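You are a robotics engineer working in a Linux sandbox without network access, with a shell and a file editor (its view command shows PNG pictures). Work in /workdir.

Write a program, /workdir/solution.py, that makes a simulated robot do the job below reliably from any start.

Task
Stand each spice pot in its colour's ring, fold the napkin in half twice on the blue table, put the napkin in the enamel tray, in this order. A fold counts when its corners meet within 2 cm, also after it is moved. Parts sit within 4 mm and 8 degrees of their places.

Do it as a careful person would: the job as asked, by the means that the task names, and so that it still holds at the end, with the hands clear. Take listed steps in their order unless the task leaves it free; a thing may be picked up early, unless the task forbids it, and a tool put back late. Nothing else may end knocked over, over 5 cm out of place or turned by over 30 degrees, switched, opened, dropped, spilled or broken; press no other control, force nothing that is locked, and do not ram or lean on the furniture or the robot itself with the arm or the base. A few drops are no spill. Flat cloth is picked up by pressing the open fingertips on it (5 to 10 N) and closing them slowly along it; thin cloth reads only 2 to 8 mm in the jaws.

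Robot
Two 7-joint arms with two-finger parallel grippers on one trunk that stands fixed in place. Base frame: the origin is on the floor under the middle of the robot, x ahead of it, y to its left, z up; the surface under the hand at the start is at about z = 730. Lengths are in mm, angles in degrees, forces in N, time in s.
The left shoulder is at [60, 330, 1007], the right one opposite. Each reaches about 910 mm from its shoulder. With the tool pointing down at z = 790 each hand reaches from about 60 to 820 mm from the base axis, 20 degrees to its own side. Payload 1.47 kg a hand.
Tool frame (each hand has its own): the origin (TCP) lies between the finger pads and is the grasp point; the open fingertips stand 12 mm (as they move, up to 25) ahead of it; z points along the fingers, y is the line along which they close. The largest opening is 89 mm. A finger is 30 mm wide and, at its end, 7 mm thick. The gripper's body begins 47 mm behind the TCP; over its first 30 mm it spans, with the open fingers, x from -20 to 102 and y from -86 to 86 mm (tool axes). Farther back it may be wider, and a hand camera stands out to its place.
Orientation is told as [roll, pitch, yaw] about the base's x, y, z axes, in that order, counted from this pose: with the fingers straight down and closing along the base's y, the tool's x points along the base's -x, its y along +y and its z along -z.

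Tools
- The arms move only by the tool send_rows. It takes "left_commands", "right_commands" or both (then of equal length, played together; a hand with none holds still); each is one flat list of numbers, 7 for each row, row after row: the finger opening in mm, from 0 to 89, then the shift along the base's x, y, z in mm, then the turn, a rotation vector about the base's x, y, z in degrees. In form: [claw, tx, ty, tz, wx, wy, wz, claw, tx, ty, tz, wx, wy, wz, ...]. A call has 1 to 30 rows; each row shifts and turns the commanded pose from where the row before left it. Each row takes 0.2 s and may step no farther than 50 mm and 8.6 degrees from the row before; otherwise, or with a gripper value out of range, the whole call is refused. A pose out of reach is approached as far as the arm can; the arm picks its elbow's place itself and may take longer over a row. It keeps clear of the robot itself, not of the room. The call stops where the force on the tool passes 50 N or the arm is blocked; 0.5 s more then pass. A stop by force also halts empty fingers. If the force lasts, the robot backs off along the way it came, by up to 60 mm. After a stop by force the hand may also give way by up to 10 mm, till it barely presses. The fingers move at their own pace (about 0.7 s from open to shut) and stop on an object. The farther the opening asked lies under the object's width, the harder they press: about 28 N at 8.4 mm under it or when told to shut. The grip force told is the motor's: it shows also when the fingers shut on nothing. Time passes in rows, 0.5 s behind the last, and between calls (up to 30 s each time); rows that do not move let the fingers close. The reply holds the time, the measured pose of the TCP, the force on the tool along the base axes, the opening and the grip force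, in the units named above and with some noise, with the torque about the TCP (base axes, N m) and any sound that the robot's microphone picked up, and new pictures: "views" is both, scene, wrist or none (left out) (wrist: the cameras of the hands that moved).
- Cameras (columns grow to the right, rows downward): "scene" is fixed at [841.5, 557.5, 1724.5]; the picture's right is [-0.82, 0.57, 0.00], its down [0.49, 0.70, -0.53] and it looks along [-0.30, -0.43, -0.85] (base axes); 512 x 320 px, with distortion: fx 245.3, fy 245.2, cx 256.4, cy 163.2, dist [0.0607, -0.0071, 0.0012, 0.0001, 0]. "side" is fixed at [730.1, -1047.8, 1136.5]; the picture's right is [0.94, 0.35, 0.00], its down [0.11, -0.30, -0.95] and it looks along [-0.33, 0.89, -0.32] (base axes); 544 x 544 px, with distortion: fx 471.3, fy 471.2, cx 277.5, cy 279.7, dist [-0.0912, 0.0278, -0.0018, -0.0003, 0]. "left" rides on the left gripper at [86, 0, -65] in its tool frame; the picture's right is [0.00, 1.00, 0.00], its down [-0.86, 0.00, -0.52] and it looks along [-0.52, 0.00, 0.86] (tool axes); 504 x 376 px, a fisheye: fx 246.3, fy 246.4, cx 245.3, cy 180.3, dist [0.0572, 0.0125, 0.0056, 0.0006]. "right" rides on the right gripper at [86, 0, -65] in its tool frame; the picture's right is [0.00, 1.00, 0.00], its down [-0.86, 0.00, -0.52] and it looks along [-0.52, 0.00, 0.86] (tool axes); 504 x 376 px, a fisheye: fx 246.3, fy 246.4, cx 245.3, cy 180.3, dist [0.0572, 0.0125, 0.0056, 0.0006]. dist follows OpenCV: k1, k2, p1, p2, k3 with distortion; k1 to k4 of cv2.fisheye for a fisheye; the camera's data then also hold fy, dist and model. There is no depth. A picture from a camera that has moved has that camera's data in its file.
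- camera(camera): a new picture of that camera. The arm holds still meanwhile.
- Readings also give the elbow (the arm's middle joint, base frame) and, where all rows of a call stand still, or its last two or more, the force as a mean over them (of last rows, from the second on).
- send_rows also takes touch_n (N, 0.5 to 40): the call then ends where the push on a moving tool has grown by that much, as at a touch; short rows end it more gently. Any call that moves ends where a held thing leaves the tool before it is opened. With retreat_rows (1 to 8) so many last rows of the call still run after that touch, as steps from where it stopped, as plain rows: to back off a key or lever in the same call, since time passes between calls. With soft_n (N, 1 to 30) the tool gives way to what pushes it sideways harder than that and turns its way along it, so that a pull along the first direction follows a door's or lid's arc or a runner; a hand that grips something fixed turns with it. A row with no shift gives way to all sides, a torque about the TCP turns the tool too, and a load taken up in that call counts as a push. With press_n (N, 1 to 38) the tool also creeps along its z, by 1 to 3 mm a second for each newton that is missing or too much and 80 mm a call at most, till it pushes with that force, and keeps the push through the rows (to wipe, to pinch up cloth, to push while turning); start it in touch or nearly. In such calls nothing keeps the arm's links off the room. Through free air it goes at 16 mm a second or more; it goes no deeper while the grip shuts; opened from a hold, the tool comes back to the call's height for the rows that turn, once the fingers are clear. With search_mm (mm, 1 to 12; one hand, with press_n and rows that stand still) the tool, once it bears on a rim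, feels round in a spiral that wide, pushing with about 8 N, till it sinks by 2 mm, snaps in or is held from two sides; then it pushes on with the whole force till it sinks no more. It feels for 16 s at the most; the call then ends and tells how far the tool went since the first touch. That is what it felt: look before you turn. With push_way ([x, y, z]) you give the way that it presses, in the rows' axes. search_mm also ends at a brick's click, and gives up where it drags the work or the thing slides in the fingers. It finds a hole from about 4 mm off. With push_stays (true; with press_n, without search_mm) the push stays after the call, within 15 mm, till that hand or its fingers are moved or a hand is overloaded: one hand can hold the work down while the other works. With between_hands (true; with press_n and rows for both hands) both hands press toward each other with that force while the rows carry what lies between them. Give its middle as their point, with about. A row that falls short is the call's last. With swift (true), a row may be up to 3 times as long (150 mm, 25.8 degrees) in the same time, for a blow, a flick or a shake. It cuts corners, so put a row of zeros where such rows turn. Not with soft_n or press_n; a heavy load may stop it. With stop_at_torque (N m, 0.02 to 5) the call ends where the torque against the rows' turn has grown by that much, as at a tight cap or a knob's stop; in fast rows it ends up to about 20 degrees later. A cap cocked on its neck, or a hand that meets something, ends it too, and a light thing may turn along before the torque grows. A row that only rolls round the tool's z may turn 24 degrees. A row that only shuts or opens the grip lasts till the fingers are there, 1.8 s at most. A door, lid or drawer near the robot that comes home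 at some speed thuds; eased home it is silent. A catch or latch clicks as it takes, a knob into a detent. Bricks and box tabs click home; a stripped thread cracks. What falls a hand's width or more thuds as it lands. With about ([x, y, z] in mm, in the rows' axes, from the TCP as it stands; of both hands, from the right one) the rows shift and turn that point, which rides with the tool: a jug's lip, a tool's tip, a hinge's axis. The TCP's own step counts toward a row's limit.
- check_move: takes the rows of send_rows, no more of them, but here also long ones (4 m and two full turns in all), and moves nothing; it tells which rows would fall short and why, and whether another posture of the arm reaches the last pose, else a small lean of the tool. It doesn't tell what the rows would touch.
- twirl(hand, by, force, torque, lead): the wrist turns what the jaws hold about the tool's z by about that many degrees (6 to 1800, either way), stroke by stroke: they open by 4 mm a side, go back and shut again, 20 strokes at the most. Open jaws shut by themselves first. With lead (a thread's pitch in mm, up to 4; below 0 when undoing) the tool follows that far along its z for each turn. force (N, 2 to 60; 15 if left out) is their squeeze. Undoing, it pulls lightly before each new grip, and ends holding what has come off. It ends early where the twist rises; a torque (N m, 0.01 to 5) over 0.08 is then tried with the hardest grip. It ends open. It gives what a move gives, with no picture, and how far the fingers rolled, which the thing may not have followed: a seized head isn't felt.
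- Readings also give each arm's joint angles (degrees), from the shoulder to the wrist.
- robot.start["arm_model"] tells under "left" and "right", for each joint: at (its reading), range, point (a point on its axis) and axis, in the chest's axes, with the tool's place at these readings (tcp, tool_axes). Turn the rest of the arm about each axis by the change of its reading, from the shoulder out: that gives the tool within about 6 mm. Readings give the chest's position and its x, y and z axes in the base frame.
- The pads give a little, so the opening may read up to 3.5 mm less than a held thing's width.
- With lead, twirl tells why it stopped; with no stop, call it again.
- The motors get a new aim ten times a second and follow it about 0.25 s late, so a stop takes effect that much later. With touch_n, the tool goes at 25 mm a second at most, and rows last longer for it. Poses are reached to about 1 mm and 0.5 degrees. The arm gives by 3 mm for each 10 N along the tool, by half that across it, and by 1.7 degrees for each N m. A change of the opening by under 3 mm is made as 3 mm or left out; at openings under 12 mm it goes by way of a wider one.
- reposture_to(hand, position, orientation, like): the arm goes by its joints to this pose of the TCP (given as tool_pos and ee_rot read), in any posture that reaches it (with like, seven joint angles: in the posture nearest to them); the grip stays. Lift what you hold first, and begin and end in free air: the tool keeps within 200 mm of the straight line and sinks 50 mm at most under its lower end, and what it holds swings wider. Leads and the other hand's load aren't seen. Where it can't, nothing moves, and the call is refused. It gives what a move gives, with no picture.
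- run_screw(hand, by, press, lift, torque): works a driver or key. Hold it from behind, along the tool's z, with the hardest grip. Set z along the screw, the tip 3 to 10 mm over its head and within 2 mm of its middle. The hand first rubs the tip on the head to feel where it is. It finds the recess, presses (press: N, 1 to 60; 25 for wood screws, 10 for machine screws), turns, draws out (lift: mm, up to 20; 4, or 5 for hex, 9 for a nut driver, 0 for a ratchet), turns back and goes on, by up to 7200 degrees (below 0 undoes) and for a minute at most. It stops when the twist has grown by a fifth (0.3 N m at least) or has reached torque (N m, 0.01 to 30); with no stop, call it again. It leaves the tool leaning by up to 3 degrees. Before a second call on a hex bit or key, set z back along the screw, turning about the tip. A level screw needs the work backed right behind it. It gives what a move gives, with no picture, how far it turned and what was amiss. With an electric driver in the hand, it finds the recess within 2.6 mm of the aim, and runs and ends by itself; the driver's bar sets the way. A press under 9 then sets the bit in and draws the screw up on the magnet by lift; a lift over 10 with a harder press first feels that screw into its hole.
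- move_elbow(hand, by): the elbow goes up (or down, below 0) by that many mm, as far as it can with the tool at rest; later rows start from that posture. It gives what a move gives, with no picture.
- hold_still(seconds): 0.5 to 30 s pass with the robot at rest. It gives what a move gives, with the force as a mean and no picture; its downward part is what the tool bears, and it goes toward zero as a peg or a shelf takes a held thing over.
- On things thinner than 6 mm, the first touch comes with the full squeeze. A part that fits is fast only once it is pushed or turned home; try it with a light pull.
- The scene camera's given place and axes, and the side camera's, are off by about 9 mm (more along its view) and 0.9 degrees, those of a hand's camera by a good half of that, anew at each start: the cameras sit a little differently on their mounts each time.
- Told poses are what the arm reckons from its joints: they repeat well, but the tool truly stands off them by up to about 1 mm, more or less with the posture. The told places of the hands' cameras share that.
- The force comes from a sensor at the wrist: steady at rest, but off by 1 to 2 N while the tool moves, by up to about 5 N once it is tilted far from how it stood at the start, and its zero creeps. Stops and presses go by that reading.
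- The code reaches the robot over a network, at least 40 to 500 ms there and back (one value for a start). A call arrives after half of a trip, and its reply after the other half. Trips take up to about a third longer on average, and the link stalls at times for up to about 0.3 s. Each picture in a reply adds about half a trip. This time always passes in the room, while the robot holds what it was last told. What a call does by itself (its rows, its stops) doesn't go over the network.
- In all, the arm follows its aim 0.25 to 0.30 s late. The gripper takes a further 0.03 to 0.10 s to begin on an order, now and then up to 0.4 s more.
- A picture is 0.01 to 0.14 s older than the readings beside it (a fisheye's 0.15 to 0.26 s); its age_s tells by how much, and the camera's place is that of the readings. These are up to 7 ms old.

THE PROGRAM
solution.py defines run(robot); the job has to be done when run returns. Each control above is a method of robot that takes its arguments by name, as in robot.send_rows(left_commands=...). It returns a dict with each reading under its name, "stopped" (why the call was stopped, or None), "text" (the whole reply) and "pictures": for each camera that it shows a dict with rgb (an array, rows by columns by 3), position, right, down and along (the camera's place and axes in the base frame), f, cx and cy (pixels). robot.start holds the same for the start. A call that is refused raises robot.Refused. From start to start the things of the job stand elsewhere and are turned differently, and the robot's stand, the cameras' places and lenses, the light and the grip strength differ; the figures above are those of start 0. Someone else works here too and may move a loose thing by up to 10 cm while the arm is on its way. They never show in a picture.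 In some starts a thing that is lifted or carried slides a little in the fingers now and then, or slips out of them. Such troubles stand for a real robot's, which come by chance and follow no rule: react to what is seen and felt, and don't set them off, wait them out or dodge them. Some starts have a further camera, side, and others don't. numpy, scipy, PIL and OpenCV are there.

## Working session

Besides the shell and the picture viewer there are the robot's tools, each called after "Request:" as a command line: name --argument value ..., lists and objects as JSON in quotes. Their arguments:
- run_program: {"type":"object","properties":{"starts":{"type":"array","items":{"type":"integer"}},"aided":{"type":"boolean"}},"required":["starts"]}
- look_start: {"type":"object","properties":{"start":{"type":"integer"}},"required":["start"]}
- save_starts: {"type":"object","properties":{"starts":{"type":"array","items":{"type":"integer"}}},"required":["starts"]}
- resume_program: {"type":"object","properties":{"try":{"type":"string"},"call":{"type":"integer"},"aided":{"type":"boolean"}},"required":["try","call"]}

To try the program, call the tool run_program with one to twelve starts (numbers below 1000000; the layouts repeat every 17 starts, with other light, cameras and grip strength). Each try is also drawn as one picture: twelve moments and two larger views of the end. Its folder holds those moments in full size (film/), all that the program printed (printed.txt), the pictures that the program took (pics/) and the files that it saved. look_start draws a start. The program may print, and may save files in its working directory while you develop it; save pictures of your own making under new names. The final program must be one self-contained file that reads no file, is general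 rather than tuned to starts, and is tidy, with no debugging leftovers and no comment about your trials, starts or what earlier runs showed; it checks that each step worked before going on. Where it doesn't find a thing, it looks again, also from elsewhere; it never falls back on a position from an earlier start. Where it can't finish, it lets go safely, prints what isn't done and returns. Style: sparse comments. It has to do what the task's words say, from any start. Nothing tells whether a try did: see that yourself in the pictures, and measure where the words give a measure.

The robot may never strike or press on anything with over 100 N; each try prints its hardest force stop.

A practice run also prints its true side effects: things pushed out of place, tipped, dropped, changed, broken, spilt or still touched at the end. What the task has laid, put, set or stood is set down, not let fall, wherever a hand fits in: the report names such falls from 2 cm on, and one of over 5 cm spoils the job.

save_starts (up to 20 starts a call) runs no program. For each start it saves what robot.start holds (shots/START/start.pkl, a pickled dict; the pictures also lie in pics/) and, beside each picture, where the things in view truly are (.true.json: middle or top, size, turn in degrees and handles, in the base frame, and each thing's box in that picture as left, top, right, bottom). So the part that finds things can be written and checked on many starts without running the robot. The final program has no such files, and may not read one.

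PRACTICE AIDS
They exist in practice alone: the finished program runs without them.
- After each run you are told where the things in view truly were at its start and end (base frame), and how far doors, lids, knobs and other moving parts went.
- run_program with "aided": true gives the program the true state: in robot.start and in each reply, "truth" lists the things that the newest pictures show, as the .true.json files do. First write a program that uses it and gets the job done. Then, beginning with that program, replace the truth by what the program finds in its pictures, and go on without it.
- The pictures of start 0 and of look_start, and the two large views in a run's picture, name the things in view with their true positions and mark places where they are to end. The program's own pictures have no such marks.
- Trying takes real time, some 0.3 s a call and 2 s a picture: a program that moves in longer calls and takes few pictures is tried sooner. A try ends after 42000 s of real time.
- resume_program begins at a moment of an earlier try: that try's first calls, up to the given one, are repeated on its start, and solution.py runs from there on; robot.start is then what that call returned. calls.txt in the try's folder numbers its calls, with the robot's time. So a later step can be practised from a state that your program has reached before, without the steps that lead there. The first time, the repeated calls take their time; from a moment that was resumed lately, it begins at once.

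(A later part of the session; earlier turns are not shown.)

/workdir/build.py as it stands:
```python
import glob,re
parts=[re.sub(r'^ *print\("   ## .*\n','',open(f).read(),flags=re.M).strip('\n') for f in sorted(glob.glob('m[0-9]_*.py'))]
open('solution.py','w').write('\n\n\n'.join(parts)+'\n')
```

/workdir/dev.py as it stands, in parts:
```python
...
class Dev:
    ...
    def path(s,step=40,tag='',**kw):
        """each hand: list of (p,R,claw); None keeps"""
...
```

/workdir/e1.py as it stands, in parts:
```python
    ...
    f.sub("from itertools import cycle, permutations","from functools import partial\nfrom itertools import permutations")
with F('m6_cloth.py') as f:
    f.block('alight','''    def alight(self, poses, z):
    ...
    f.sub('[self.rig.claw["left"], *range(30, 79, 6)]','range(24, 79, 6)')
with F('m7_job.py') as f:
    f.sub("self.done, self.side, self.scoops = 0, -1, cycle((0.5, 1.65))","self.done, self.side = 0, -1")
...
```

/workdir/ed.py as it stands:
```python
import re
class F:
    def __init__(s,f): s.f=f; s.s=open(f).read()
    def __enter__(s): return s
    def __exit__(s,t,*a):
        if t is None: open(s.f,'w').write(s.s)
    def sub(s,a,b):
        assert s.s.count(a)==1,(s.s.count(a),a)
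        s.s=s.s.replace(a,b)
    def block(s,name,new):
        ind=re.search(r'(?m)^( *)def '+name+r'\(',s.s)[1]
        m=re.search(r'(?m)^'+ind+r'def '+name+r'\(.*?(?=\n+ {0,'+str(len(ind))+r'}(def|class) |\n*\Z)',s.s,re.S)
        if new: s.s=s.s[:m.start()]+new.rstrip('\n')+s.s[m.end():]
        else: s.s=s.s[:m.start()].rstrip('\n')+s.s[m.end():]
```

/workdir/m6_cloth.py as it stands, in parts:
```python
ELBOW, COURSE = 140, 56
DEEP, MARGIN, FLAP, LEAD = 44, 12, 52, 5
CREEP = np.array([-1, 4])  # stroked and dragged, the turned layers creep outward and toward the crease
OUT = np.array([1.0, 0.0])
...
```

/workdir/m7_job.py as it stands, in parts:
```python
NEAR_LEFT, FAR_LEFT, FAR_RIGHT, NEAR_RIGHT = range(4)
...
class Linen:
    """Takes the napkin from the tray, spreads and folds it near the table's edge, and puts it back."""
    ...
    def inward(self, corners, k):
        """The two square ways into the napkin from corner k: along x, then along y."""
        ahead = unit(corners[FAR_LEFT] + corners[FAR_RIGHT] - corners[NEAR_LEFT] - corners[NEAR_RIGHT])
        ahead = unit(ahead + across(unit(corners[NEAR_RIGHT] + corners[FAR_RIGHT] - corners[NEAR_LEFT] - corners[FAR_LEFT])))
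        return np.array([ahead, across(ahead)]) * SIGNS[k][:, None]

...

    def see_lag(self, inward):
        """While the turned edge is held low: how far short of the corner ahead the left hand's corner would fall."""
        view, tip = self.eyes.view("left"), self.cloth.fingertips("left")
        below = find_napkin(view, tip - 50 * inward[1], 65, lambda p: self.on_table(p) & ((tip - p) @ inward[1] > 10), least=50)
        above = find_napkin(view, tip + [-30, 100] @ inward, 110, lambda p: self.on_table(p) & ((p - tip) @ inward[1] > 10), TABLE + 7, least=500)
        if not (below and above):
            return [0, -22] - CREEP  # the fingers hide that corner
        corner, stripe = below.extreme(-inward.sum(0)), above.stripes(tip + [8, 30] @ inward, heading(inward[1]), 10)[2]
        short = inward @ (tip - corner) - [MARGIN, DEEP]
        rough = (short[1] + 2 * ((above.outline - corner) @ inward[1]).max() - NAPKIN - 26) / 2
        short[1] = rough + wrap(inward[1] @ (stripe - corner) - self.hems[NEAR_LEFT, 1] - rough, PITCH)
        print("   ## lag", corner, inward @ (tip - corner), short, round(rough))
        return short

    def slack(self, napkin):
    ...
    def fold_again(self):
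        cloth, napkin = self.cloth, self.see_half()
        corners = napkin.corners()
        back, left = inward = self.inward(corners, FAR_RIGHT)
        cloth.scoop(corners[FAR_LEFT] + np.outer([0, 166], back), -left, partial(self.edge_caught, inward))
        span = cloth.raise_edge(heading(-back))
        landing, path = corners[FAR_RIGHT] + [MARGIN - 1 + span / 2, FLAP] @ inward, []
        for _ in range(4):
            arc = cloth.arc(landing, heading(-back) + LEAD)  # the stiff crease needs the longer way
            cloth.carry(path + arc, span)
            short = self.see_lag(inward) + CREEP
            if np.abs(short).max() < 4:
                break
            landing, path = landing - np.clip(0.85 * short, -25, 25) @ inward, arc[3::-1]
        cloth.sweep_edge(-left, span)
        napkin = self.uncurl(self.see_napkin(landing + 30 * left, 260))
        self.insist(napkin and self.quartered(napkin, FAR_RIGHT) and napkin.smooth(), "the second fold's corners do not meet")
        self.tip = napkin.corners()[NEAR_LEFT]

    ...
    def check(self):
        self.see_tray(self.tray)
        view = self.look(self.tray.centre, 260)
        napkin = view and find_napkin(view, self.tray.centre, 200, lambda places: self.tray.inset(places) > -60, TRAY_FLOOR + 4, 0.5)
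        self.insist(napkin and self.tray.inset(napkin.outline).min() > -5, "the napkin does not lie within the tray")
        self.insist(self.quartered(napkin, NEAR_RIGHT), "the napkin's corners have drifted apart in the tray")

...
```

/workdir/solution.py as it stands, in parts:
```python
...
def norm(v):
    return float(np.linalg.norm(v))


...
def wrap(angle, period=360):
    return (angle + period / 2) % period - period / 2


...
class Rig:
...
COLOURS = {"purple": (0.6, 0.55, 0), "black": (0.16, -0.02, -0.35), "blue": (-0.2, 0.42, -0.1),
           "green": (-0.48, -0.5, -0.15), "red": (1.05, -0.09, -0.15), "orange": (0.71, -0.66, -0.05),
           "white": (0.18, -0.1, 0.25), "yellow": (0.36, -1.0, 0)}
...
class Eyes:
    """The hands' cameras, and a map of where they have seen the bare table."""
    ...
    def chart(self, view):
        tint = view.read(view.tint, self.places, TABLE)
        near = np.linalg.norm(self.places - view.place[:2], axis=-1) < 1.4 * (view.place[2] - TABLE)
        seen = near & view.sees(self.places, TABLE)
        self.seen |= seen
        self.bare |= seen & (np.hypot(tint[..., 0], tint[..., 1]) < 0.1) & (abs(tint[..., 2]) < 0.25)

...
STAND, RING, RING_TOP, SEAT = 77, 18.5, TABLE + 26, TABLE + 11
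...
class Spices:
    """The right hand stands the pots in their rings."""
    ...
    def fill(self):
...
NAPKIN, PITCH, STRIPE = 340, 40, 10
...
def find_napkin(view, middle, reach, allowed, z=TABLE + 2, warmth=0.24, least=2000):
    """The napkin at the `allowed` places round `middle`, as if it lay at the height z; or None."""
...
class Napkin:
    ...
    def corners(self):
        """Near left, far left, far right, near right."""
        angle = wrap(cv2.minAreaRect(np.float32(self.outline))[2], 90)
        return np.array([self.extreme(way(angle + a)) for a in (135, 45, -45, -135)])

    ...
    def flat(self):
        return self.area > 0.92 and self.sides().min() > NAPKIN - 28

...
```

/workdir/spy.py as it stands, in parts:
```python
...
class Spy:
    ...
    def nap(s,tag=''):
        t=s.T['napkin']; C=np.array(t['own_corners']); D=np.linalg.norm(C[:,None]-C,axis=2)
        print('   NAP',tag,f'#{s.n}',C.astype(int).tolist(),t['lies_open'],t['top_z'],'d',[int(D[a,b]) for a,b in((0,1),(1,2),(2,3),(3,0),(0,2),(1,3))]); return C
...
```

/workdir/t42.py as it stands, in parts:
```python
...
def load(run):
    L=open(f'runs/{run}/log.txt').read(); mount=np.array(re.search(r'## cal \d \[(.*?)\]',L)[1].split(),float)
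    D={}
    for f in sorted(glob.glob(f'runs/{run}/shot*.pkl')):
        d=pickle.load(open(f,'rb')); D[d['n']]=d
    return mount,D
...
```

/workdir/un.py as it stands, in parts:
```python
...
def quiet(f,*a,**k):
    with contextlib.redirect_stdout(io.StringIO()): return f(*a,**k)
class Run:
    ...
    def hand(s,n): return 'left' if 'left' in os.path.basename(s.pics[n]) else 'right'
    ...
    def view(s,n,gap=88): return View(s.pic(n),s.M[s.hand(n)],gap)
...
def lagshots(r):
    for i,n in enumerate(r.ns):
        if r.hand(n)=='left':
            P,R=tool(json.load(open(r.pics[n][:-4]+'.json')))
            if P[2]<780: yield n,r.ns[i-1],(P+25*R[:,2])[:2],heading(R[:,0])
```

```bash
cd /workdir; python3 - <<'E'
from ed import F
with F('m7_job.py') as f:
    f.sub('''    def see_lag(self, inward):
        """While the turned edge is held low: how far short of the corner ahead the left hand's corner would fall."""''',
'''    def see_lag(self, inward, rest):
        """While the turned edge is held low: how far short the left hand's corner would fall of the one that lay at `rest`."""''')
    f.sub('''        short = inward @ (tip - corner) - [MARGIN, DEEP]
        rough = (short[1] + 2 * ((above.outline - corner) @ inward[1]).max() - NAPKIN - 26) / 2
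        short[1] = rough + wrap(inward[1] @ (stripe - corner) - self.hems[NEAR_LEFT, 1] - rough, PITCH)
        print("   ## lag", corner, inward @ (tip - corner), short, round(rough))
        return short
''','''        rough = (inward[1] @ (tip - corner) - DEEP + 2 * ((above.outline - corner) @ inward[1]).max() - NAPKIN - 26) / 2
        short = rough + wrap(inward[1] @ (stripe - corner) - self.hems[NEAR_LEFT, 1] - rough, PITCH)
        back, beside = inward @ (above.outline - tip).T
        flare = np.clip(-back[np.argmin(back + 3 * np.abs(beside - 20))] - 16, -10, 10)  # an edge that flares out unrolls farther
        print("   ## lag", corner, inward @ (tip - corner), short, round(rough), flare)
        return np.array([inward[0] @ (tip - (corner + rest) / 2) - MARGIN, short - flare / 2])  # the dragged corner springs halfway back
''')
    f.sub('short = self.see_lag(inward) + CREEP','short = self.see_lag(inward, corners[FAR_RIGHT])')
    f.sub('return [0, -22] - CREEP  # the fingers hide that corner','return np.array([0, -22])  # the fingers hide that corner')
    f.sub('short - flare / 2])','short + CREEP - flare / 2])')
with F('m6_cloth.py') as f:
    f.sub('CREEP = np.array([-1, 4])  # stroked and dragged, the turned layers creep outward and toward the crease','CREEP = 4  # stroked and dragged, the turned layers creep toward the crease')
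E
cat > t73.py <<'E'
from un import *
from multiprocessing import Pool
from types import SimpleNamespace as NS
R0=pickle.load(open('reg.pkl','rb'))
def one(a):
    k,f,Q=a
    r=quiet(Run,k); ls=list(lagshots(r)); grp=[ls[-1]]
    for l in ls[-2::-1]:
        if grp[0][0]-l[0]<14: grp.insert(0,l)
    L=Linen(None,None,r.M['stand']); i=r.ns.index(grp[0][0])
    ok=lambda p:(np.linalg.norm(p-L.stand,axis=-1)>STAND-25)&(p[...,1]<grp[0][2][1]+80)
    for n in r.ns[i-2:i-7:-1]:
        v=r.view(n); c=np.array([grp[0][2][0]-20,grp[0][2][1]-130]); nap=find_napkin(v,c,230,ok)
        if nap and nap.flat(): quiet(L.see_hems,nap); break
    C=find_napkin(r.view(grp[0][1]),grp[0][2]-[70,130],230,ok).corners(); inward=L.inward(C,FAR_RIGHT); L.on_table=ok; out=[]
    for l in grp[1:]:
        L.eyes=NS(view=lambda h:r.view(l[0],3)); L.cloth=NS(fingertips=lambda h:l[2])
        out.append(np.r_[quiet(L.see_lag,inward,C[FAR_RIGHT]),inward@(l[2]-C[FAR_RIGHT])])
    return k,np.array(out),Q
with Pool(2) as p: R=p.map(one,R0)
for k,o,Q in R: print(k,Q[:2].mean(0).round(),o.round().astype(int).tolist())
S=np.array([o[-1,:2] for _,o,_ in R]); Y=np.array([Q[:2].mean(0) for *_,Q in R])*[-1,1]
print('first',np.mean([o[0] for _,o,_ in R[23:]],0),'resid',(Y-S).mean(0),(Y-S).std(0),Y.std(0))
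q=np.array([Q for *_,Q in R]); q[:,:2]-=(S*[-1,1])[:,None]; print(np.sort(np.linalg.norm(q[:,:,None]-q[:,None],axis=-1).max((1,2)))[::-1][:10].round())
E
OMP_NUM_THREADS=1 timeout 200 python3 t73.py
cat > out_driver.py <<'E'
import sys,os,traceback; sys.path.insert(0,'/workdir')
here=os.getcwd(); os.chdir('/workdir')
from un import *
r=quiet(Run,'170_start2042'); survey=[r.view(n) for n in r.ns if r.hand(n)=='right'][7:13]
os.chdir(here)
def run(robot):
    S=Spy(robot); g=Rig(S); e=Eyes(g); e.mount['right'],e.mount['left']=r.M['right'],r.M['left']
    try:
        sp=Spices(g,e); sp.stand=r.M['stand']; sp.colours=r.M['colours']; sp.filled=set(COLOURS)-{'blue'}
        for v in survey: e.chart(v)
        sp.fill(); sp.check(); print('   ## all in')
    except Exception: print('   ## Error',traceback.format_exc())
E
cp out_driver.py solution.py; python3 -c "import solution"; sed -n 452,460p runs/170_start2042/calls.txt
```

```text
169_start2024 [5. 1.] [[-1, -6, 10, 58], [-1, -4, 11, 65], [-1, -3, 11, 70], [-1, -2, 11, 75]]
169_start2025 [-3. -2.] [[-8, -2, 10, 58], [5, 3, 24, 64]]
169_start2027 [ 2. -5.] [[1, -1, 11, 59]]
169_start2028 [ 3. -4.] [[1, -1, 11, 59]]
169_start2029 [11. 11.] [[2, -14, 11, 60], [-6, 7, 5, 70]]
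169_start2030 [11.  2.] [[-4, 2, 8, 57]]
169_start2031 [ 2. -6.] [[1, -4, 11, 59]]
169_start2032 [-3. -9.] [[0, 0, 10, 58]]
169_start2033 [12.  3.] [[-3, 0, 8, 57]]
169_start2034 [5. 4.] [[1, -8, 10, 58], [0, 6, 9, 68]]
169_start2035 [11.  5.] [[-2, 0, 10, 58]]
170_start2036 [-19.  -6.] [[5, -6, 16, 58]]
170_start2037 [6. 2.] [[10, -13, 15, 58], [1, 4, 7, 69]]
170_start2038 [-12.  -3.] [[5, -10, 14, 57], [5, -1, 14, 68]]
170_start2039 [-16.   9.] [[2, 26, 16, 59], [6, -5, 20, 39], [4, 24, 21, 44], [8, -4, 26, 28]]
170_start2040 [1. 1.] [[2, -9, 16, 59], [8, -4, 22, 69]]
170_start2041 [-11.   5.] [[8, -14, 16, 59], [2, 0, 11, 69]]
170_start2042 [5. 3.] [[5, 9, 14, 59], [0, 5, 11, 50]]
170_start2043 [-7. -5.] [[6, 6, 16, 60], [3, 2, 14, 51], [3, -1, 14, 47]]
170_start2044 [-2. -2.] [[4, -10, 15, 58], [5, -1, 16, 66]]
170_start2045 [2. 0.] [[5, 10, 16, 59], [4, 1, 15, 47]]
170_start2046 [-7.  4.] [[7, -11, 15, 59], [1, 3, 9, 66]]
170_start2047 [ 3. -1.] [[4, -5, 14, 59]]
172_start2048 [ 2. -1.] [[2, -4, 11, 56]]
172_start2049 [ 1. -1.] [[0, 7, 12, 59], [0, 2, 12, 52]]
172_start2050 [3. 3.] [[1, 0, 11, 57]]
172_start2051 [ 7. -1.] [[4, -9, 10, 57], [1, 6, 7, 67], [-6, -2, 1, 62], [-8, 4, 2, 66]]
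172_start2052 [ 4. -2.] [[1, -8, 11, 59], [-2, 1, 10, 64]]
172_start2053 [-5.  8.] [[2, -14, 10, 58], [-2, -3, 8, 70], [-3, 1, 8, 74]]
172_start2054 [1. 6.] [[4, -7, 11, 59], [-3, 9, 4, 63], [-3, -2, 4, 59]]
172_start2055 [2. 4.] [[1, 7, 12, 58], [-1, 7, 10, 53], [-1, 9, 13, 45], [3, 2, 16, 38]]
172_start2056 [8. 0.] [[3, 0, 11, 59], [-3, -1, 7, 58]]
172_start2057 [-2.  2.] [[1, -6, 11, 59], [-1, 0, 9, 64]]
172_start2058 [-16.  -7.] [[-3, -3, 11, 56], [3, -3, 17, 61]]
172_start2059 [ 4. -4.] [[3, -2, 11, 60], [-2, 2, 6, 61]]
171_start780 [2. 3.] [[2, 10, 11, 58], [0, 0, 9, 52]]
171_start781 [4. 0.] [[0, -7, 11, 58], [0, 0, 11, 65]]
171_start782 [ 0. -3.] [[-1, -3, 11, 58]]
171_start783 [ 0. -2.] [[0, -9, 11, 59], [1, -4, 12, 65]]
171_start784 [-7.  6.] [[3, 2, 13, 57], [-2, 0, 7, 55]]
171_start785 [-2. -2.] [[1, -4, 11, 56]]
171_start786 [-14.  -6.] [[0, -22, 2, 307], [0, 0, 10, 57]]
171_start787 [-2. -0.] [[3, -8, 11, 56], [2, -4, 9, 61]]
171_start788 [-7.  8.] [[5, -16, 13, 58], [-2, 6, 8, 71]]
171_start789 [8. 2.] [[2, 0, 10, 58], [0, -2, 8, 55]]
171_start790 [-5.  0.] [[3, -3, 11, 57], [2, -4, 8, 61], [-5, -2, 2, 60]]
171_start791 [-2.  2.] [[0, -22, 1, 304], [3, -4, 13, 58], [-2, 8, 9, 65]]
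first [ 1.7 -5.  10.4 78.6] resid [-0.   0.5] [6.3 4.2] [7.2 4.3]
[21. 20. 20. 19. 19. 19. 18. 17. 17. 17.]
452 676.9 s send_rows
453 678.3 s send_rows
454 679.3 s send_rows
455 680.3 s send_rows
456 683.2 s reposture_to
457 683.2 s camera
458 685.5 s reposture_to
459 688.1 s reposture_to
460 688.1 s camera
```

Request:
resume_program --try "170_start2042" --call 455 --aided true

```text
start 2042: the program ran to its end; ended at 857 s after 115 calls; force stops 0; side effects: none; picture: runs/173_start2042/film.png
truly, at the start (base frame, mm): spice stand middle [514.0, -298.0, 743.0], turned 176.0 degrees; salt pot middle [367.0, -503.0, 758.0], turned -76.0 degrees; pepper pot middle [532.0, -655.0, 758.0], turned 164.0 degrees; chilli pot middle [541.0, -731.0, 758.0], turned -15.0 degrees; turmeric pot middle [614.0, -700.0, 758.0], turned -127.0 degrees; coriander pot middle [454.0, -649.0, 758.0], turned 37.0 degrees; cumin pot middle [535.0, -518.0, 758.0], turned -99.0 degrees; ginger pot middle [603.0, -558.0, 758.0], turned 146.0 degrees; cloves pot middle [541.0, -454.0, 758.0], turned 142.0 degrees; napkin middle [522.0, 131.0, 749.0], its own corners [[462.0, 237.0, 735.0], [395.0, 40.0, 735.0], [561.0, 4.0, 735.0], [635.0, 212.0, 735.0]], 39% lying open; blue table top [640.0, -155.0, 730.0], turned -90.0 degrees; linen tray top [524.0, 129.0, 734.0], turned -102.0 degrees; enamel tray middle [524.0, 129.0, 742.0], turned -102.0 degrees; yellow t-shirt middle [730.0, -147.0, 763.0], its own corners (two of the hem, then the upper outer ends) [[677.0, -226.0, 732.0], [657.0, -51.0, 735.0], [725.0, -80.0, 731.0], [733.0, -169.0, 731.0]], the middle of its top edge [747.0, -83.0, 732.0], 18% lying open
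truly, at the end (base frame, mm): spice stand middle [513.0, -300.0, 743.0], turned 174.0 degrees; salt pot middle [459.0, -295.0, 770.0], turned -20.0 degrees; pepper pot middle [475.0, -338.0, 770.0], turned 81.0 degrees; chilli pot middle [519.0, -355.0, 770.0], turned 32.0 degrees; turmeric pot middle [561.0, -329.0, 770.0], turned -34.0 degrees; coriander pot middle [564.0, -283.0, 770.0], turned 47.0 degrees; cumin pot middle [530.0, -248.0, 770.0], turned -134.0 degrees; ginger pot middle [484.0, -255.0, 770.0], turned 171.0 degrees; cloves pot middle [512.0, -300.0, 770.0], turned -156.0 degrees; napkin middle [522.0, 131.0, 749.0], its own corners [[462.0, 237.0, 735.0], [395.0, 40.0, 735.0], [561.0, 4.0, 735.0], [635.0, 212.0, 735.0]], 39% lying open; blue table top [640.0, -155.0, 730.0], turned -90.0 degrees; linen tray top [524.0, 129.0, 734.0], turned -102.0 degrees; yellow t-shirt middle [730.0, -147.0, 763.0], its own corners (two of the hem, then the upper outer ends) [[677.0, -226.0, 732.0], [657.0, -51.0, 735.0], [725.0, -80.0, 731.0], [733.0, -169.0, 731.0]], the middle of its top edge [747.0, -83.0, 732.0], 18% lying open; folded teal t-shirt middle [778.0, -462.0, 761.0], turned -89.0 degrees; folded teal t-shirt middle [789.0, -469.0, 740.0], turned -91.0 degrees; enamel tray middle [524.0, 129.0, 742.0], turned -102.0 degrees
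```

```bash
cd /workdir; grep -E '##|Trouble' runs/173_start2042/log.txt | cut -c1-170; sed -i 's/DEEP, MARGIN, FLAP, LEAD = 44, 12, 52, 5/DEEP, MARGIN, FLAP, LEAD = 44, 12, 54, 5/' m6_cloth.py; sed -i 's/\[MARGIN - 1 + span \/ 2, FLAP\]/[MARGIN - 2 + span \/ 2, FLAP]/' m7_job.py; python3 build.py; python3 -c "import solution"; diff sol_172.py solution.py; cp solution.py sol_174.py
```

```text
   ## --- blue
   ## stand [ 514.5 -299.7  174.7] [ 515.1 -300.3  174. ]
   ## located blue (np.float32(0.81872356), array([ 646.7, -512.5,  745. ]), array([ 0., -1.,  0.])) 2
   ## located blue (np.float32(0.83771586), array([ 616.5, -512.5,  745. ]), array([-0., -1.,  0.])) 2
   ## located blue (np.float32(0.83571947), array([ 422.1, -634.6,  745. ]), array([-0.8, -0.6,  0. ])) 2
   ## ends [(np.float32(0.044868886), -141.98219704364948, array([ 425.2, -633.2,  745. ])), (np.float32(0.8433298), 38.01780295635053, array([ 421.2, -635.8,  745. ]))]
   ## located blue (np.float32(0.8672781), array([ 436.1, -625. ,  758. ]), array([0., 0., 1.])) 2
   ## pot blue 0.86 [ 436.5 -625.8  758. ] 0.44 -38.09704693877478 0
   ## between 0.82 1.4
   ## stand [ 513.  -299.8  174. ] [ 512.5 -301.2  174. ]
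   ## depth 1.7999999999999545
   ## all in
1107,1108c1107,1108
< DEEP, MARGIN, FLAP, LEAD = 44, 12, 52, 5
< CREEP = np.array([-1, 4])  # stroked and dragged, the turned layers creep outward and toward the crease
---
> DEEP, MARGIN, FLAP, LEAD = 44, 12, 54, 5
> CREEP = 4  # stroked and dragged, the turned layers creep toward the crease
1525,1526c1525,1526
<     def see_lag(self, inward):
<         """While the turned edge is held low: how far short of the corner ahead the left hand's corner would fall."""
---
>     def see_lag(self, inward, rest):
>         """While the turned edge is held low: how far short the left hand's corner would fall of the one that lay at `rest`."""
1531c1531
<             return [0, -22] - CREEP  # the fingers hide that corner
---
>             return np.array([0, -22])  # the fingers hide that corner
1533,1536c1533,1537
<         short = inward @ (tip - corner) - [MARGIN, DEEP]
<         rough = (short[1] + 2 * ((above.outline - corner) @ inward[1]).max() - NAPKIN - 26) / 2
<         short[1] = rough + wrap(inward[1] @ (stripe - corner) - self.hems[NEAR_LEFT, 1] - rough, PITCH)
<         return short
---
>         rough = (inward[1] @ (tip - corner) - DEEP + 2 * ((above.outline - corner) @ inward[1]).max() - NAPKIN - 26) / 2
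>         short = rough + wrap(inward[1] @ (stripe - corner) - self.hems[NEAR_LEFT, 1] - rough, PITCH)
>         back, beside = inward @ (above.outline - tip).T
>         flare = np.clip(-back[np.argmin(back + 3 * np.abs(beside - 20))] - 16, -10, 10)  # an edge that flares out unrolls farther
>         return np.array([inward[0] @ (tip - (corner + rest) / 2) - MARGIN, short + CREEP - flare / 2])  # the dragged corner springs halfway back
1596c1597
<         landing, path = corners[FAR_RIGHT] + [MARGIN - 1 + span / 2, FLAP] @ inward, []
---
>         landing, path = corners[FAR_RIGHT] + [MARGIN - 2 + span / 2, FLAP] @ inward, []
1600c1601
<             short = self.see_lag(inward) + CREEP
---
>             short = self.see_lag(inward, corners[FAR_RIGHT])
```

Request:
run_program --starts '[2060,2061,2062,2063,2064,2065,2066,2067,2068,2069]'

```text
start 2060: the program ran to its end; ended at 708 s after 390 calls; force stops 0; side effects: none; picture: runs/174_start2060/film.png
truly, at the start (base frame, mm): spice stand middle [390.0, -183.0, 743.0], turned 6.0 degrees; salt pot middle [488.0, -391.0, 758.0], turned -141.0 degrees; pepper pot middle [768.0, -523.0, 758.0], turned 43.0 degrees; chilli pot middle [565.0, -371.0, 758.0], turned 77.0 degrees; turmeric pot middle [519.0, -450.0, 758.0], turned -23.0 degrees; coriander pot middle [756.0, -445.0, 758.0], turned 155.0 degrees; cumin pot middle [599.0, -298.0, 758.0], turned 87.0 degrees; ginger pot middle [693.0, -508.0, 758.0], turned -118.0 degrees; cloves pot middle [334.0, -470.0, 758.0], turned 138.0 degrees; napkin middle [630.0, 366.0, 749.0], its own corners [[510.0, 392.0, 735.0], [613.0, 211.0, 735.0], [750.0, 311.0, 735.0], [644.0, 505.0, 735.0]], 40% lying open; blue table top [640.0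, 45.0, 730.0], turned -90.0 degrees; linen tray top [632.0, 366.0, 734.0], turned -53.0 degrees; yellow t-shirt middle [730.0, 53.0, 763.0], its own corners (two of the hem, then the upper outer ends) [[677.0, -26.0, 732.0], [657.0, 149.0, 735.0], [725.0, 120.0, 731.0], [733.0, 31.0, 731.0]], the middle of its top edge [747.0, 117.0, 732.0], 18% lying open; enamel tray middle [632.0, 366.0, 742.0], turned -53.0 degrees; folded teal t-shirt middle [778.0, -262.0, 761.0], turned -89.0 degrees
truly, at the end (base frame, mm): spice stand middle [388.0, -181.0, 743.0], turned 7.0 degrees; salt pot middle [442.0, -176.0, 770.0], turned -36.0 degrees; pepper pot middle [416.0, -135.0, 770.0], turned 26.0 degrees; chilli pot middle [371.0, -131.0, 770.0], turned 101.0 degrees; turmeric pot middle [337.0, -165.0, 770.0], turned 63.0 degrees; coriander pot middle [342.0, -210.0, 770.0], turned 107.0 degrees; cumin pot middle [382.0, -235.0, 770.0], turned 76.0 degrees; ginger pot middle [426.0, -221.0, 770.0], turned -57.0 degrees; cloves pot middle [388.0, -182.0, 770.0], turned -125.0 degrees; napkin middle [627.0, 367.0, 739.0], its own corners [[741.0, 354.0, 737.0], [736.0, 347.0, 736.0], [737.0, 349.0, 735.0], [739.0, 353.0, 735.0]], 26% lying open; blue table top [640.0, 45.0, 730.0], turned -90.0 degrees; linen tray top [634.0, 366.0, 734.0], turned -53.0 degrees; inner sleeve middle [470.0, -665.0, 767.0], turned 0.0 degrees; enamel tray middle [634.0, 366.0, 742.0], turned -53.0 degrees
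Done.

start 2061: the program ran to its end; ended at 732 s after 419 calls; force stops 0; side effects: none; picture: runs/174_start2061/film.png
truly, at the start (base frame, mm): spice stand middle [520.0, -180.0, 743.0], turned -102.0 degrees; salt pot middle [390.0, -400.0, 758.0], turned -60.0 degrees; pepper pot middle [666.0, -608.0, 758.0], turned 136.0 degrees; chilli pot middle [706.0, -662.0, 758.0], turned -178.0 degrees; turmeric pot middle [277.0, -411.0, 758.0], turned 178.0 degrees; coriander pot middle [477.0, -438.0, 758.0], turned -130.0 degrees; cumin pot middle [597.0, -519.0, 758.0], turned 158.0 degrees; ginger pot middle [571.0, -632.0, 758.0], turned -41.0 degrees; cloves pot middle [288.0, -592.0, 758.0], turned 51.0 degrees; napkin middle [491.0, 373.0, 749.0], its own corners [[404.0, 459.0, 735.0], [394.0, 251.0, 735.0], [563.0, 262.0, 735.0], [578.0, 482.0, 735.0]], 39% lying open; blue table top [640.0, -55.0, 730.0], turned -90.0 degrees; linen tray top [493.0, 372.0, 734.0], turned -86.0 degrees; inner sleeve middle [470.0, -765.0, 767.0], turned 0.0 degrees; flame spreader middle [455.0, -860.0, 743.0], turned 0.0 degrees; outer sleeve middle [580.0, -795.0, 764.0], turned 0.0 degrees; enamel tray middle [493.0, 372.0, 742.0], turned -86.0 degrees
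truly, at the end (base frame, mm): spice stand middle [520.0, -180.0, 743.0], turned -102.0 degrees; salt pot middle [508.0, -233.0, 770.0], turned -16.0 degrees; pepper pot middle [559.0, -398.0, 758.0], turned 161.0 degrees; chilli pot middle [574.0, -180.0, 770.0], turned -5.0 degrees; turmeric pot middle [553.0, -138.0, 770.0], turned 166.0 degrees; coriander pot middle [508.0, -128.0, 770.0], turned -102.0 degrees; cumin pot middle [472.0, -157.0, 770.0], turned -118.0 degrees; ginger pot middle [471.0, -204.0, 770.0], turned -73.0 degrees; cloves pot middle [520.0, -180.0, 770.0], turned 118.0 degrees; napkin middle [487.0, 370.0, 740.0], its own corners [[572.0, 296.0, 737.0], [568.0, 288.0, 735.0], [566.0, 292.0, 735.0], [570.0, 299.0, 735.0]], 24% lying open; blue table top [640.0, -55.0, 730.0], turned -90.0 degrees; linen tray top [492.0, 369.0, 734.0], turned -86.0 degrees; enamel tray middle [492.0, 369.0, 742.0], turned -86.0 degrees
truly, parts that move: door lever turns from 0 (shut) to 40 (open) degrees: -0 at the start, -0 to -0 on the way, -0 at the end
Trouble: the black pot does not stand there
Trouble: a pot was lost on its way
Done.

start 2062: the program ran to its end; ended at 651 s after 358 calls; force stops 0; side effects: none; picture: runs/174_start2062/film.png
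truly, at the start (base frame, mm): spice stand middle [548.0, -306.0, 743.0], turned -89.0 degrees; salt pot middle [447.0, -472.0, 758.0], turned 93.0 degrees; pepper pot middle [526.0, -462.0, 758.0], turned -37.0 degrees; chilli pot middle [431.0, -278.0, 758.0], turned -115.0 degrees; turmeric pot middle [618.0, -467.0, 758.0], turned 65.0 degrees; coriander pot middle [743.0, -465.0, 758.0], turned -32.0 degrees; cumin pot middle [463.0, -546.0, 758.0], turned -77.0 degrees; ginger pot middle [567.0, -519.0, 758.0], turned -179.0 degrees; cloves pot middle [350.0, -302.0, 758.0], turned 116.0 degrees; napkin middle [679.0, 411.0, 749.0], its own corners [[565.0, 458.0, 735.0], [634.0, 261.0, 735.0], [787.0, 335.0, 735.0], [718.0, 545.0, 735.0]], 39% lying open; blue table top [640.0, 45.0, 730.0], turned -90.0 degrees; linen tray top [681.0, 411.0, 734.0], turned -64.0 degrees; yellow t-shirt middle [730.0, 53.0, 763.0], its own corners (two of the hem, then the upper outer ends) [[677.0, -26.0, 732.0], [657.0, 149.0, 735.0], [725.0, 120.0, 731.0], [733.0, 31.0, 731.0]], the middle of its top edge [747.0, 117.0, 732.0], 18% lying open
truly, at the end (base frame, mm): spice stand middle [548.0, -306.0, 743.0], turned -89.0 degrees; salt pot middle [550.0, -360.0, 770.0], turned 115.0 degrees; pepper pot middle [590.0, -339.0, 770.0], turned 32.0 degrees; chilli pot middle [600.0, -293.0, 770.0], turned 161.0 degrees; turmeric pot middle [570.0, -256.0, 770.0], turned 55.0 degrees; coriander pot middle [523.0, -257.0, 770.0], turned 6.0 degrees; cumin pot middle [495.0, -294.0, 770.0], turned 30.0 degrees; ginger pot middle [506.0, -341.0, 770.0], turned 151.0 degrees; cloves pot middle [547.0, -306.0, 770.0], turned 113.0 degrees; napkin middle [683.0, 413.0, 739.0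], its own corners [[783.0, 380.0, 745.0], [788.0, 371.0, 736.0], [790.0, 377.0, 736.0], [794.0, 386.0, 735.0]], 26% lying open; blue table top [640.0, 45.0, 730.0], turned -90.0 degrees; linen tray top [682.0, 408.0, 734.0], turned -64.0 degrees; inner sleeve middle [470.0, -665.0, 767.0], turned 0.0 degrees; enamel tray middle [682.0, 408.0, 742.0], turned -64.0 degrees
Done.

start 2063: the program ran to its end; ended at 861 s after 505 calls; force stops 0; side effects: none; picture: runs/174_start2063/film.png
truly, at the start (base frame, mm): spice stand middle [494.0, -321.0, 743.0], turned 5.0 degrees; salt pot middle [272.0, -456.0, 758.0], turned -80.0 degrees; pepper pot middle [495.0, -532.0, 758.0], turned 64.0 degrees; chilli pot middle [408.0, -513.0, 758.0], turned 58.0 degrees; turmeric pot middle [505.0, -459.0, 758.0], turned 19.0 degrees; coriander pot middle [735.0, -555.0, 758.0], turned 35.0 degrees; cumin pot middle [642.0, -549.0, 758.0], turned -63.0 degrees; ginger pot middle [464.0, -597.0, 758.0], turned 33.0 degrees; cloves pot middle [565.0, -655.0, 758.0], turned 108.0 degrees; napkin middle [565.0, 315.0, 749.0], its own corners [[544.0, 436.0, 735.0], [416.0, 271.0, 735.0], [561.0, 183.0, 735.0], [699.0, 355.0, 735.0]], 39% lying open; blue table top [640.0, -55.0, 730.0], turned -90.0 degrees; linen tray top [566.0, 313.0, 734.0], turned -121.0 degrees; yellow t-shirt middle [730.0, -47.0, 763.0], its own corners (two of the hem, then the upper outer ends) [[677.0, -126.0, 732.0], [657.0, 49.0, 735.0], [725.0, 20.0, 731.0], [733.0, -69.0, 731.0]], the middle of its top edge [747.0, 17.0, 732.0], 18% lying open; enamel tray middle [566.0, 313.0, 742.0], turned -121.0 degrees; folded teal t-shirt middle [778.0, -362.0, 761.0], turned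 -89.0 degrees
truly, at the end (base frame, mm): spice stand middle [496.0, -320.0, 743.0], turned 6.0 degrees; salt pot middle [551.0, -314.0, 770.0], turned -90.0 degrees; pepper pot middle [525.0, -274.0, 770.0], turned 56.0 degrees; chilli pot middle [480.0, -268.0, 770.0], turned 104.0 degrees; turmeric pot middle [446.0, -302.0, 770.0], turned 103.0 degrees; coriander pot middle [451.0, -348.0, 770.0], turned -142.0 degrees; cumin pot middle [489.0, -374.0, 770.0], turned -50.0 degrees; ginger pot middle [535.0, -358.0, 770.0], turned 110.0 degrees; cloves pot middle [496.0, -319.0, 770.0], turned 173.0 degrees; napkin middle [567.0, 311.0, 739.0], its own corners [[600.0, 203.0, 737.0], [596.0, 205.0, 736.0], [599.0, 198.0, 735.0], [604.0, 206.0, 735.0]], 26% lying open; blue table top [640.0, -55.0, 730.0], turned -90.0 degrees; linen tray top [567.0, 310.0, 734.0], turned -122.0 degrees; enamel tray middle [567.0, 310.0, 742.0], turned -122.0 degrees
Trouble: a pot was lost on its way
Trouble: a pot was lost on its way
Done.

start 2064: the program ran to its end; ended at 720 s after 392 calls; force stops 0; side effects: none; picture: runs/174_start2064/film.png
truly, at the start (base frame, mm): spice stand middle [459.0, -118.0, 743.0], turned -97.0 degrees; salt pot middle [438.0, -324.0, 758.0], turned 22.0 degrees; pepper pot middle [553.0, -307.0, 758.0], turned 10.0 degrees; chilli pot middle [723.0, -448.0, 758.0], turned 121.0 degrees; turmeric pot middle [671.0, -358.0, 758.0], turned -178.0 degrees; coriander pot middle [652.0, -162.0, 758.0], turned 10.0 degrees; cumin pot middle [539.0, -538.0, 758.0], turned -17.0 degrees; ginger pot middle [630.0, -477.0, 758.0], turned -89.0 degrees; cloves pot middle [334.0, -482.0, 758.0], turned 154.0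 degrees; napkin middle [679.0, 401.0, 749.0], its own corners [[594.0, 489.0, 735.0], [580.0, 281.0, 735.0], [749.0, 288.0, 735.0], [768.0, 509.0, 735.0]], 39% lying open; blue table top [690.0, 45.0, 730.0], turned -90.0 degrees; linen tray top [682.0, 400.0, 734.0], turned -87.0 degrees; yellow t-shirt middle [780.0, 53.0, 763.0], its own corners (two of the hem, then the upper outer ends) [[727.0, -26.0, 732.0], [707.0, 149.0, 735.0], [775.0, 120.0, 731.0], [783.0, 31.0, 731.0]], the middle of its top edge [797.0, 117.0, 732.0], 18% lying open
truly, at the end (base frame, mm): spice stand middle [459.0, -119.0, 743.0], turned -97.0 degrees; salt pot middle [452.0, -172.0, 770.0], turned 14.0 degrees; pepper pot middle [496.0, -158.0, 770.0], turned 53.0 degrees; chilli pot middle [513.0, -113.0, 770.0], turned -133.0 degrees; turmeric pot middle [489.0, -74.0, 770.0], turned 156.0 degrees; coriander pot middle [440.0, -68.0, 770.0], turned 11.0 degrees; cumin pot middle [407.0, -101.0, 770.0], turned 77.0 degrees; ginger pot middle [413.0, -147.0, 770.0], turned -132.0 degrees; cloves pot middle [459.0, -120.0, 770.0], turned -149.0 degrees; napkin middle [681.0, 402.0, 739.0], its own corners [[775.0, 338.0, 751.0], [772.0, 330.0, 737.0], [765.0, 329.0, 736.0], [770.0, 340.0, 735.0]], 26% lying open; blue table top [690.0, 45.0, 730.0], turned -90.0 degrees; linen tray top [682.0, 398.0, 734.0], turned -87.0 degrees; inner sleeve middle [520.0, -665.0, 767.0], turned 0.0 degrees; enamel tray middle [682.0, 398.0, 742.0], turned -87.0 degrees
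Done.

start 2065: the program ran to its end; ended at 717 s after 359 calls; force stops 0; side effects: none; picture: runs/174_start2065/film.png
truly, at the start (base frame, mm): spice stand middle [463.0, -309.0, 743.0], turned 7.0 degrees; salt pot middle [652.0, -610.0, 758.0], turned -149.0 degrees; pepper pot middle [482.0, -529.0, 758.0], turned -37.0 degrees; chilli pot middle [557.0, -586.0, 758.0], turned 148.0 degrees; turmeric pot middle [560.0, -439.0, 758.0], turned -60.0 degrees; coriander pot middle [583.0, -658.0, 758.0], turned 180.0 degrees; cumin pot middle [417.0, -495.0, 758.0], turned -132.0 degrees; ginger pot middle [371.0, -621.0, 758.0], turned 168.0 degrees; cloves pot middle [270.0, -444.0, 758.0], turned 153.0 degrees; napkin middle [588.0, 308.0, 749.0], its own corners [[506.0, 398.0, 735.0], [484.0, 191.0, 735.0], [654.0, 193.0, 735.0], [681.0, 412.0, 735.0]], 39% lying open; blue table top [640.0, -105.0, 730.0], turned -90.0 degrees; linen tray top [590.0, 306.0, 734.0], turned -89.0 degrees; yellow t-shirt middle [730.0, -97.0, 763.0], its own corners (two of the hem, then the upper outer ends) [[677.0, -176.0, 732.0], [657.0, -1.0, 735.0], [725.0, -30.0, 731.0], [733.0, -119.0, 731.0]], the middle of its top edge [747.0, -33.0, 732.0], 18% lying open; enamel tray middle [590.0, 306.0, 742.0], turned -89.0 degrees
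truly, at the end (base frame, mm): spice stand middle [463.0, -309.0, 743.0], turned 7.0 degrees; salt pot middle [516.0, -302.0, 770.0], turned 154.0 degrees; pepper pot middle [490.0, -263.0, 770.0], turned -44.0 degrees; chilli pot middle [444.0, -258.0, 770.0], turned -165.0 degrees; turmeric pot middle [412.0, -293.0, 770.0], turned 24.0 degrees; coriander pot middle [418.0, -340.0, 770.0], turned 155.0 degrees; cumin pot middle [457.0, -363.0, 770.0], turned -113.0 degrees; ginger pot middle [503.0, -347.0, 770.0], turned -103.0 degrees; cloves pot middle [463.0, -310.0, 770.0], turned -176.0 degrees; napkin middle [590.0, 315.0, 741.0], its own corners [[685.0, 247.0, 738.0], [669.0, 238.0, 737.0], [680.0, 241.0, 735.0], [679.0, 250.0, 735.0]], 25% lying open; blue table top [640.0, -105.0, 730.0], turned -90.0 degrees; linen tray top [590.0, 305.0, 734.0], turned -89.0 degrees; enamel tray middle [590.0, 305.0, 742.0], turned -89.0 degrees
Done.

start 2066: the program ran to its end; ended at 822 s after 467 calls; force stops 0; side effects: none; picture: runs/174_start2066/film.png
truly, at the start (base frame, mm): spice stand middle [365.0, -83.0, 743.0], turned -75.0 degrees; salt pot middle [629.0, -449.0, 758.0], turned 20.0 degrees; pepper pot middle [495.0, -322.0, 758.0], turned -151.0 degrees; chilli pot middle [564.0, -317.0, 758.0], turned -179.0 degrees; turmeric pot middle [564.0, -450.0, 758.0], turned -147.0 degrees; coriander pot middle [709.0, -468.0, 758.0], turned 117.0 degrees; cumin pot middle [386.0, -358.0, 758.0], turned 105.0 degrees; ginger pot middle [588.0, -542.0, 758.0], turned -155.0 degrees; cloves pot middle [785.0, -541.0, 758.0], turned -26.0 degrees; napkin middle [664.0, 390.0, 749.0], its own corners [[614.0, 502.0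, 735.0], [529.0, 312.0, 735.0], [691.0, 260.0, 735.0], [785.0, 460.0, 735.0]], 39% lying open; blue table top [640.0, 45.0, 730.0], turned -90.0 degrees; linen tray top [666.0, 388.0, 734.0], turned -107.0 degrees; yellow t-shirt middle [730.0, 53.0, 763.0], its own corners (two of the hem, then the upper outer ends) [[677.0, -26.0, 732.0], [657.0, 149.0, 735.0], [725.0, 120.0, 731.0], [733.0, 31.0, 731.0]], the middle of its top edge [747.0, 117.0, 732.0], 18% lying open; enamel tray middle [666.0, 388.0, 742.0], turned -107.0 degrees; folded teal t-shirt middle [778.0, -262.0, 761.0], turned -89.0 degrees; folded teal t-shirt middle [789.0, -269.0, 740.0], turned -91.0 degrees
truly, at the end (base frame, mm): spice stand middle [363.0, -120.0, 743.0], turned -77.0 degrees; salt pot middle [375.0, -172.0, 770.0], turned 45.0 degrees; pepper pot middle [412.0, -143.0, 770.0], turned -89.0 degrees; chilli pot middle [411.0, -96.0, 770.0], turned -65.0 degrees; turmeric pot middle [374.0, -68.0, 770.0], turned -147.0 degrees; coriander pot middle [329.0, -78.0, 770.0], turned 167.0 degrees; cumin pot middle [308.0, -119.0, 770.0], turned 168.0 degrees; ginger pot middle [329.0, -163.0, 770.0], turned -172.0 degrees; cloves pot middle [362.0, -119.0, 770.0], turned 25.0 degrees; napkin middle [668.0, 390.0, 739.0], its own corners [[731.0, 297.0, 738.0], [722.0, 294.0, 736.0], [727.0, 294.0, 735.0], [730.0, 298.0, 735.0]], 26% lying open; blue table top [640.0, 45.0, 730.0], turned -90.0 degrees; linen tray top [663.0, 387.0, 734.0], turned -108.0 degrees; inner sleeve middle [470.0, -665.0, 767.0], turned 0.0 degrees; enamel tray middle [663.0, 387.0, 742.0], turned -108.0 degrees
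Trouble: a pot was lost on its way
Done.

start 2067: the program ran to its end; ended at 692 s after 389 calls; force stops 0; side effects: none; picture: runs/174_start2067/film.png
truly, at the start (base frame, mm): spice stand middle [487.0, -155.0, 743.0], turned 67.0 degrees; salt pot middle [493.0, -525.0, 758.0], turned -35.0 degrees; pepper pot middle [563.0, -297.0, 758.0], turned -160.0 degrees; chilli pot middle [433.0, -417.0, 758.0], turned 91.0 degrees; turmeric pot middle [613.0, -416.0, 758.0], turned 52.0 degrees; coriander pot middle [672.0, -536.0, 758.0], turned 140.0 degrees; cumin pot middle [825.0, -444.0, 758.0], turned -40.0 degrees; ginger pot middle [737.0, -421.0, 758.0], turned 19.0 degrees; cloves pot middle [504.0, -387.0, 758.0], turned -124.0 degrees; napkin middle [450.0, 314.0, 749.0], its own corners [[403.0, 427.0, 735.0], [314.0, 239.0, 735.0], [474.0, 184.0, 735.0], [573.0, 381.0, 735.0]], 39% lying open; blue table top [640.0, 45.0, 730.0], turned -90.0 degrees; linen tray top [452.0, 312.0, 734.0], turned -109.0 degrees; enamel tray middle [452.0, 312.0, 742.0], turned -109.0 degrees; yellow t-shirt middle [730.0, 53.0, 763.0], its own corners (two of the hem, then the upper outer ends) [[677.0, -26.0, 732.0], [657.0, 149.0, 735.0], [725.0, 120.0, 731.0], [733.0, 31.0, 731.0]], the middle of its top edge [747.0, 117.0, 732.0], 18% lying open; folded teal t-shirt middle [778.0, -262.0, 761.0], turned -89.0 degrees; folded teal t-shirt middle [789.0, -269.0, 740.0], turned -91.0 degrees
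truly, at the end (base frame, mm): spice stand middle [486.0, -154.0, 743.0], turned 68.0 degrees; salt pot middle [507.0, -103.0, 770.0], turned -33.0 degrees; pepper pot middle [459.0, -107.0, 770.0], turned -134.0 degrees; chilli pot middle [433.0, -145.0, 770.0], turned -175.0 degrees; turmeric pot middle [447.0, -190.0, 770.0], turned 14.0 degrees; coriander pot middle [489.0, -207.0, 770.0], turned 162.0 degrees; cumin pot middle [532.0, -185.0, 770.0], turned 22.0 degrees; ginger pot middle [538.0, -140.0, 770.0], turned 142.0 degrees; cloves pot middle [485.0, -155.0, 770.0], turned -93.0 degrees; napkin middle [449.0, 310.0, 740.0], its own corners [[511.0, 225.0, 737.0], [494.0, 216.0, 737.0], [489.0, 193.0, 738.0], [494.0, 198.0, 735.0]], 27% lying open; blue table top [640.0, 45.0, 730.0], turned -90.0 degrees; linen tray top [453.0, 312.0, 734.0], turned -109.0 degrees; enamel tray middle [453.0, 312.0, 742.0], turned -109.0 degrees; inner sleeve middle [470.0, -665.0, 767.0], turned 0.0 degrees
Done.

start 2068: the program ran to its end; ended at 1257 s after 618 calls; force stops 0; side effects: none; picture: runs/174_start2068/film.png
truly, at the start (base frame, mm): spice stand middle [595.0, -375.0, 743.0], turned -90.0 degrees; salt pot middle [752.0, -620.0, 758.0], turned -123.0 degrees; pepper pot middle [365.0, -244.0, 758.0], turned -104.0 degrees; chilli pot middle [606.0, -520.0, 758.0], turned 17.0 degrees; turmeric pot middle [734.0, -553.0, 758.0], turned 53.0 degrees; coriander pot middle [649.0, -611.0, 758.0], turned 162.0 degrees; cumin pot middle [360.0, -448.0, 758.0], turned 61.0 degrees; ginger pot middle [509.0, -485.0, 758.0], turned 86.0 degrees; cloves pot middle [585.0, -646.0, 758.0], turned 98.0 degrees; napkin middle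 [527.0, 268.0, 749.0], its own corners [[471.0, 377.0, 735.0], [397.0, 182.0, 735.0], [561.0, 140.0, 735.0], [643.0, 345.0, 735.0]], 39% lying open; blue table top [690.0, -55.0, 730.0], turned -90.0 degrees; linen tray top [529.0, 266.0, 734.0], turned -104.0 degrees; enamel tray middle [529.0, 266.0, 742.0], turned -104.0 degrees; inner sleeve middle [520.0, -765.0, 767.0], turned 0.0 degrees; yellow t-shirt middle [780.0, -47.0, 763.0], its own corners (two of the hem, then the upper outer ends) [[727.0, -126.0, 732.0], [707.0, 49.0, 735.0], [775.0, 20.0, 731.0], [783.0, -69.0, 731.0]], the middle of its top edge [797.0, 17.0, 732.0], 18% lying open; flame spreader middle [505.0, -860.0, 743.0], turned 0.0 degrees
truly, at the end (base frame, mm): spice stand middle [595.0, -375.0, 743.0], turned -90.0 degrees; salt pot middle [595.0, -429.0, 770.0], turned -60.0 degrees; pepper pot middle [637.0, -410.0, 770.0], turned -68.0 degrees; chilli pot middle [648.0, -364.0, 770.0], turned -41.0 degrees; turmeric pot middle [618.0, -326.0, 770.0], turned 45.0 degrees; coriander pot middle [571.0, -326.0, 770.0], turned 52.0 degrees; cumin pot middle [542.0, -365.0, 770.0], turned 160.0 degrees; ginger pot middle [552.0, -408.0, 770.0], turned 50.0 degrees; cloves pot middle [595.0, -376.0, 770.0], turned 125.0 degrees; napkin middle [529.0, 270.0, 739.0], its own corners [[588.0, 172.0, 736.0], [577.0, 168.0, 737.0], [581.0, 166.0, 735.0], [581.0, 172.0, 735.0]], 26% lying open; blue table top [690.0, -55.0, 730.0], turned -90.0 degrees; linen tray top [530.0, 266.0, 734.0], turned -104.0 degrees; enamel tray middle [530.0, 266.0, 742.0], turned -104.0 degrees
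truly, parts that move: door lever turns from 0 (shut) to 40 (open) degrees: -0 at the start, -0 to -0 on the way, -0 at the end
Trouble: the green pot slipped from the fingers
Trouble: the green pot slipped from the fingers
Trouble: a pot was lost on its way
Trouble: the white pot slipped from the fingers
Done.

start 2069: the program ran to its end; ended at 689 s after 376 calls; force stops 0; side effects: none; picture: runs/174_start2069/film.png
truly, at the start (base frame, mm): spice stand middle [512.0, -254.0, 743.0], turned 102.0 degrees; salt pot middle [549.0, -406.0, 758.0], turned 82.0 degrees; pepper pot middle [543.0, -460.0, 758.0], turned 177.0 degrees; chilli pot middle [603.0, -410.0, 758.0], turned 174.0 degrees; turmeric pot middle [553.0, -550.0, 758.0], turned 121.0 degrees; coriander pot middle [692.0, -162.0, 758.0], turned -168.0 degrees; cumin pot middle [686.0, -345.0, 758.0], turned 179.0 degrees; ginger pot middle [694.0, -509.0, 758.0], turned 121.0 degrees; cloves pot middle [712.0, -441.0, 758.0], turned 38.0 degrees; napkin middle [657.0, 420.0, 749.0], its own corners [[624.0, 538.0, 735.0], [513.0, 362.0, 735.0], [665.0, 288.0, 735.0], [787.0, 473.0, 735.0]], 39% lying open; blue table top [740.0, 45.0, 730.0], turned -90.0 degrees; linen tray top [659.0, 418.0, 734.0], turned -116.0 degrees
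truly, at the end (base frame, mm): spice stand middle [512.0, -254.0, 743.0], turned 102.0 degrees; salt pot middle [501.0, -202.0, 770.0], turned 102.0 degrees; pepper pot middle [463.0, -231.0, 770.0], turned -44.0 degrees; chilli pot middle [463.0, -277.0, 770.0], turned 117.0 degrees; turmeric pot middle [499.0, -307.0, 770.0], turned 177.0 degrees; coriander pot middle [545.0, -298.0, 770.0], turned -146.0 degrees; cumin pot middle [567.0, -256.0, 770.0], turned -90.0 degrees; ginger pot middle [546.0, -213.0, 770.0], turned 97.0 degrees; cloves pot middle [512.0, -255.0, 770.0], turned 56.0 degrees; napkin middle [656.0, 420.0, 741.0], its own corners [[699.0, 314.0, 737.0], [691.0, 309.0, 736.0], [686.0, 310.0, 736.0], [691.0, 316.0, 735.0]], 25% lying open; blue table top [740.0, 45.0, 730.0], turned -90.0 degrees; linen tray top [659.0, 417.0, 734.0], turned -116.0 degrees; enamel tray middle [659.0, 417.0, 742.0], turned -116.0 degrees; inner sleeve middle [570.0, -665.0, 767.0], turned 0.0 degrees
Trouble: a pinch caught no cloth
Done.
```

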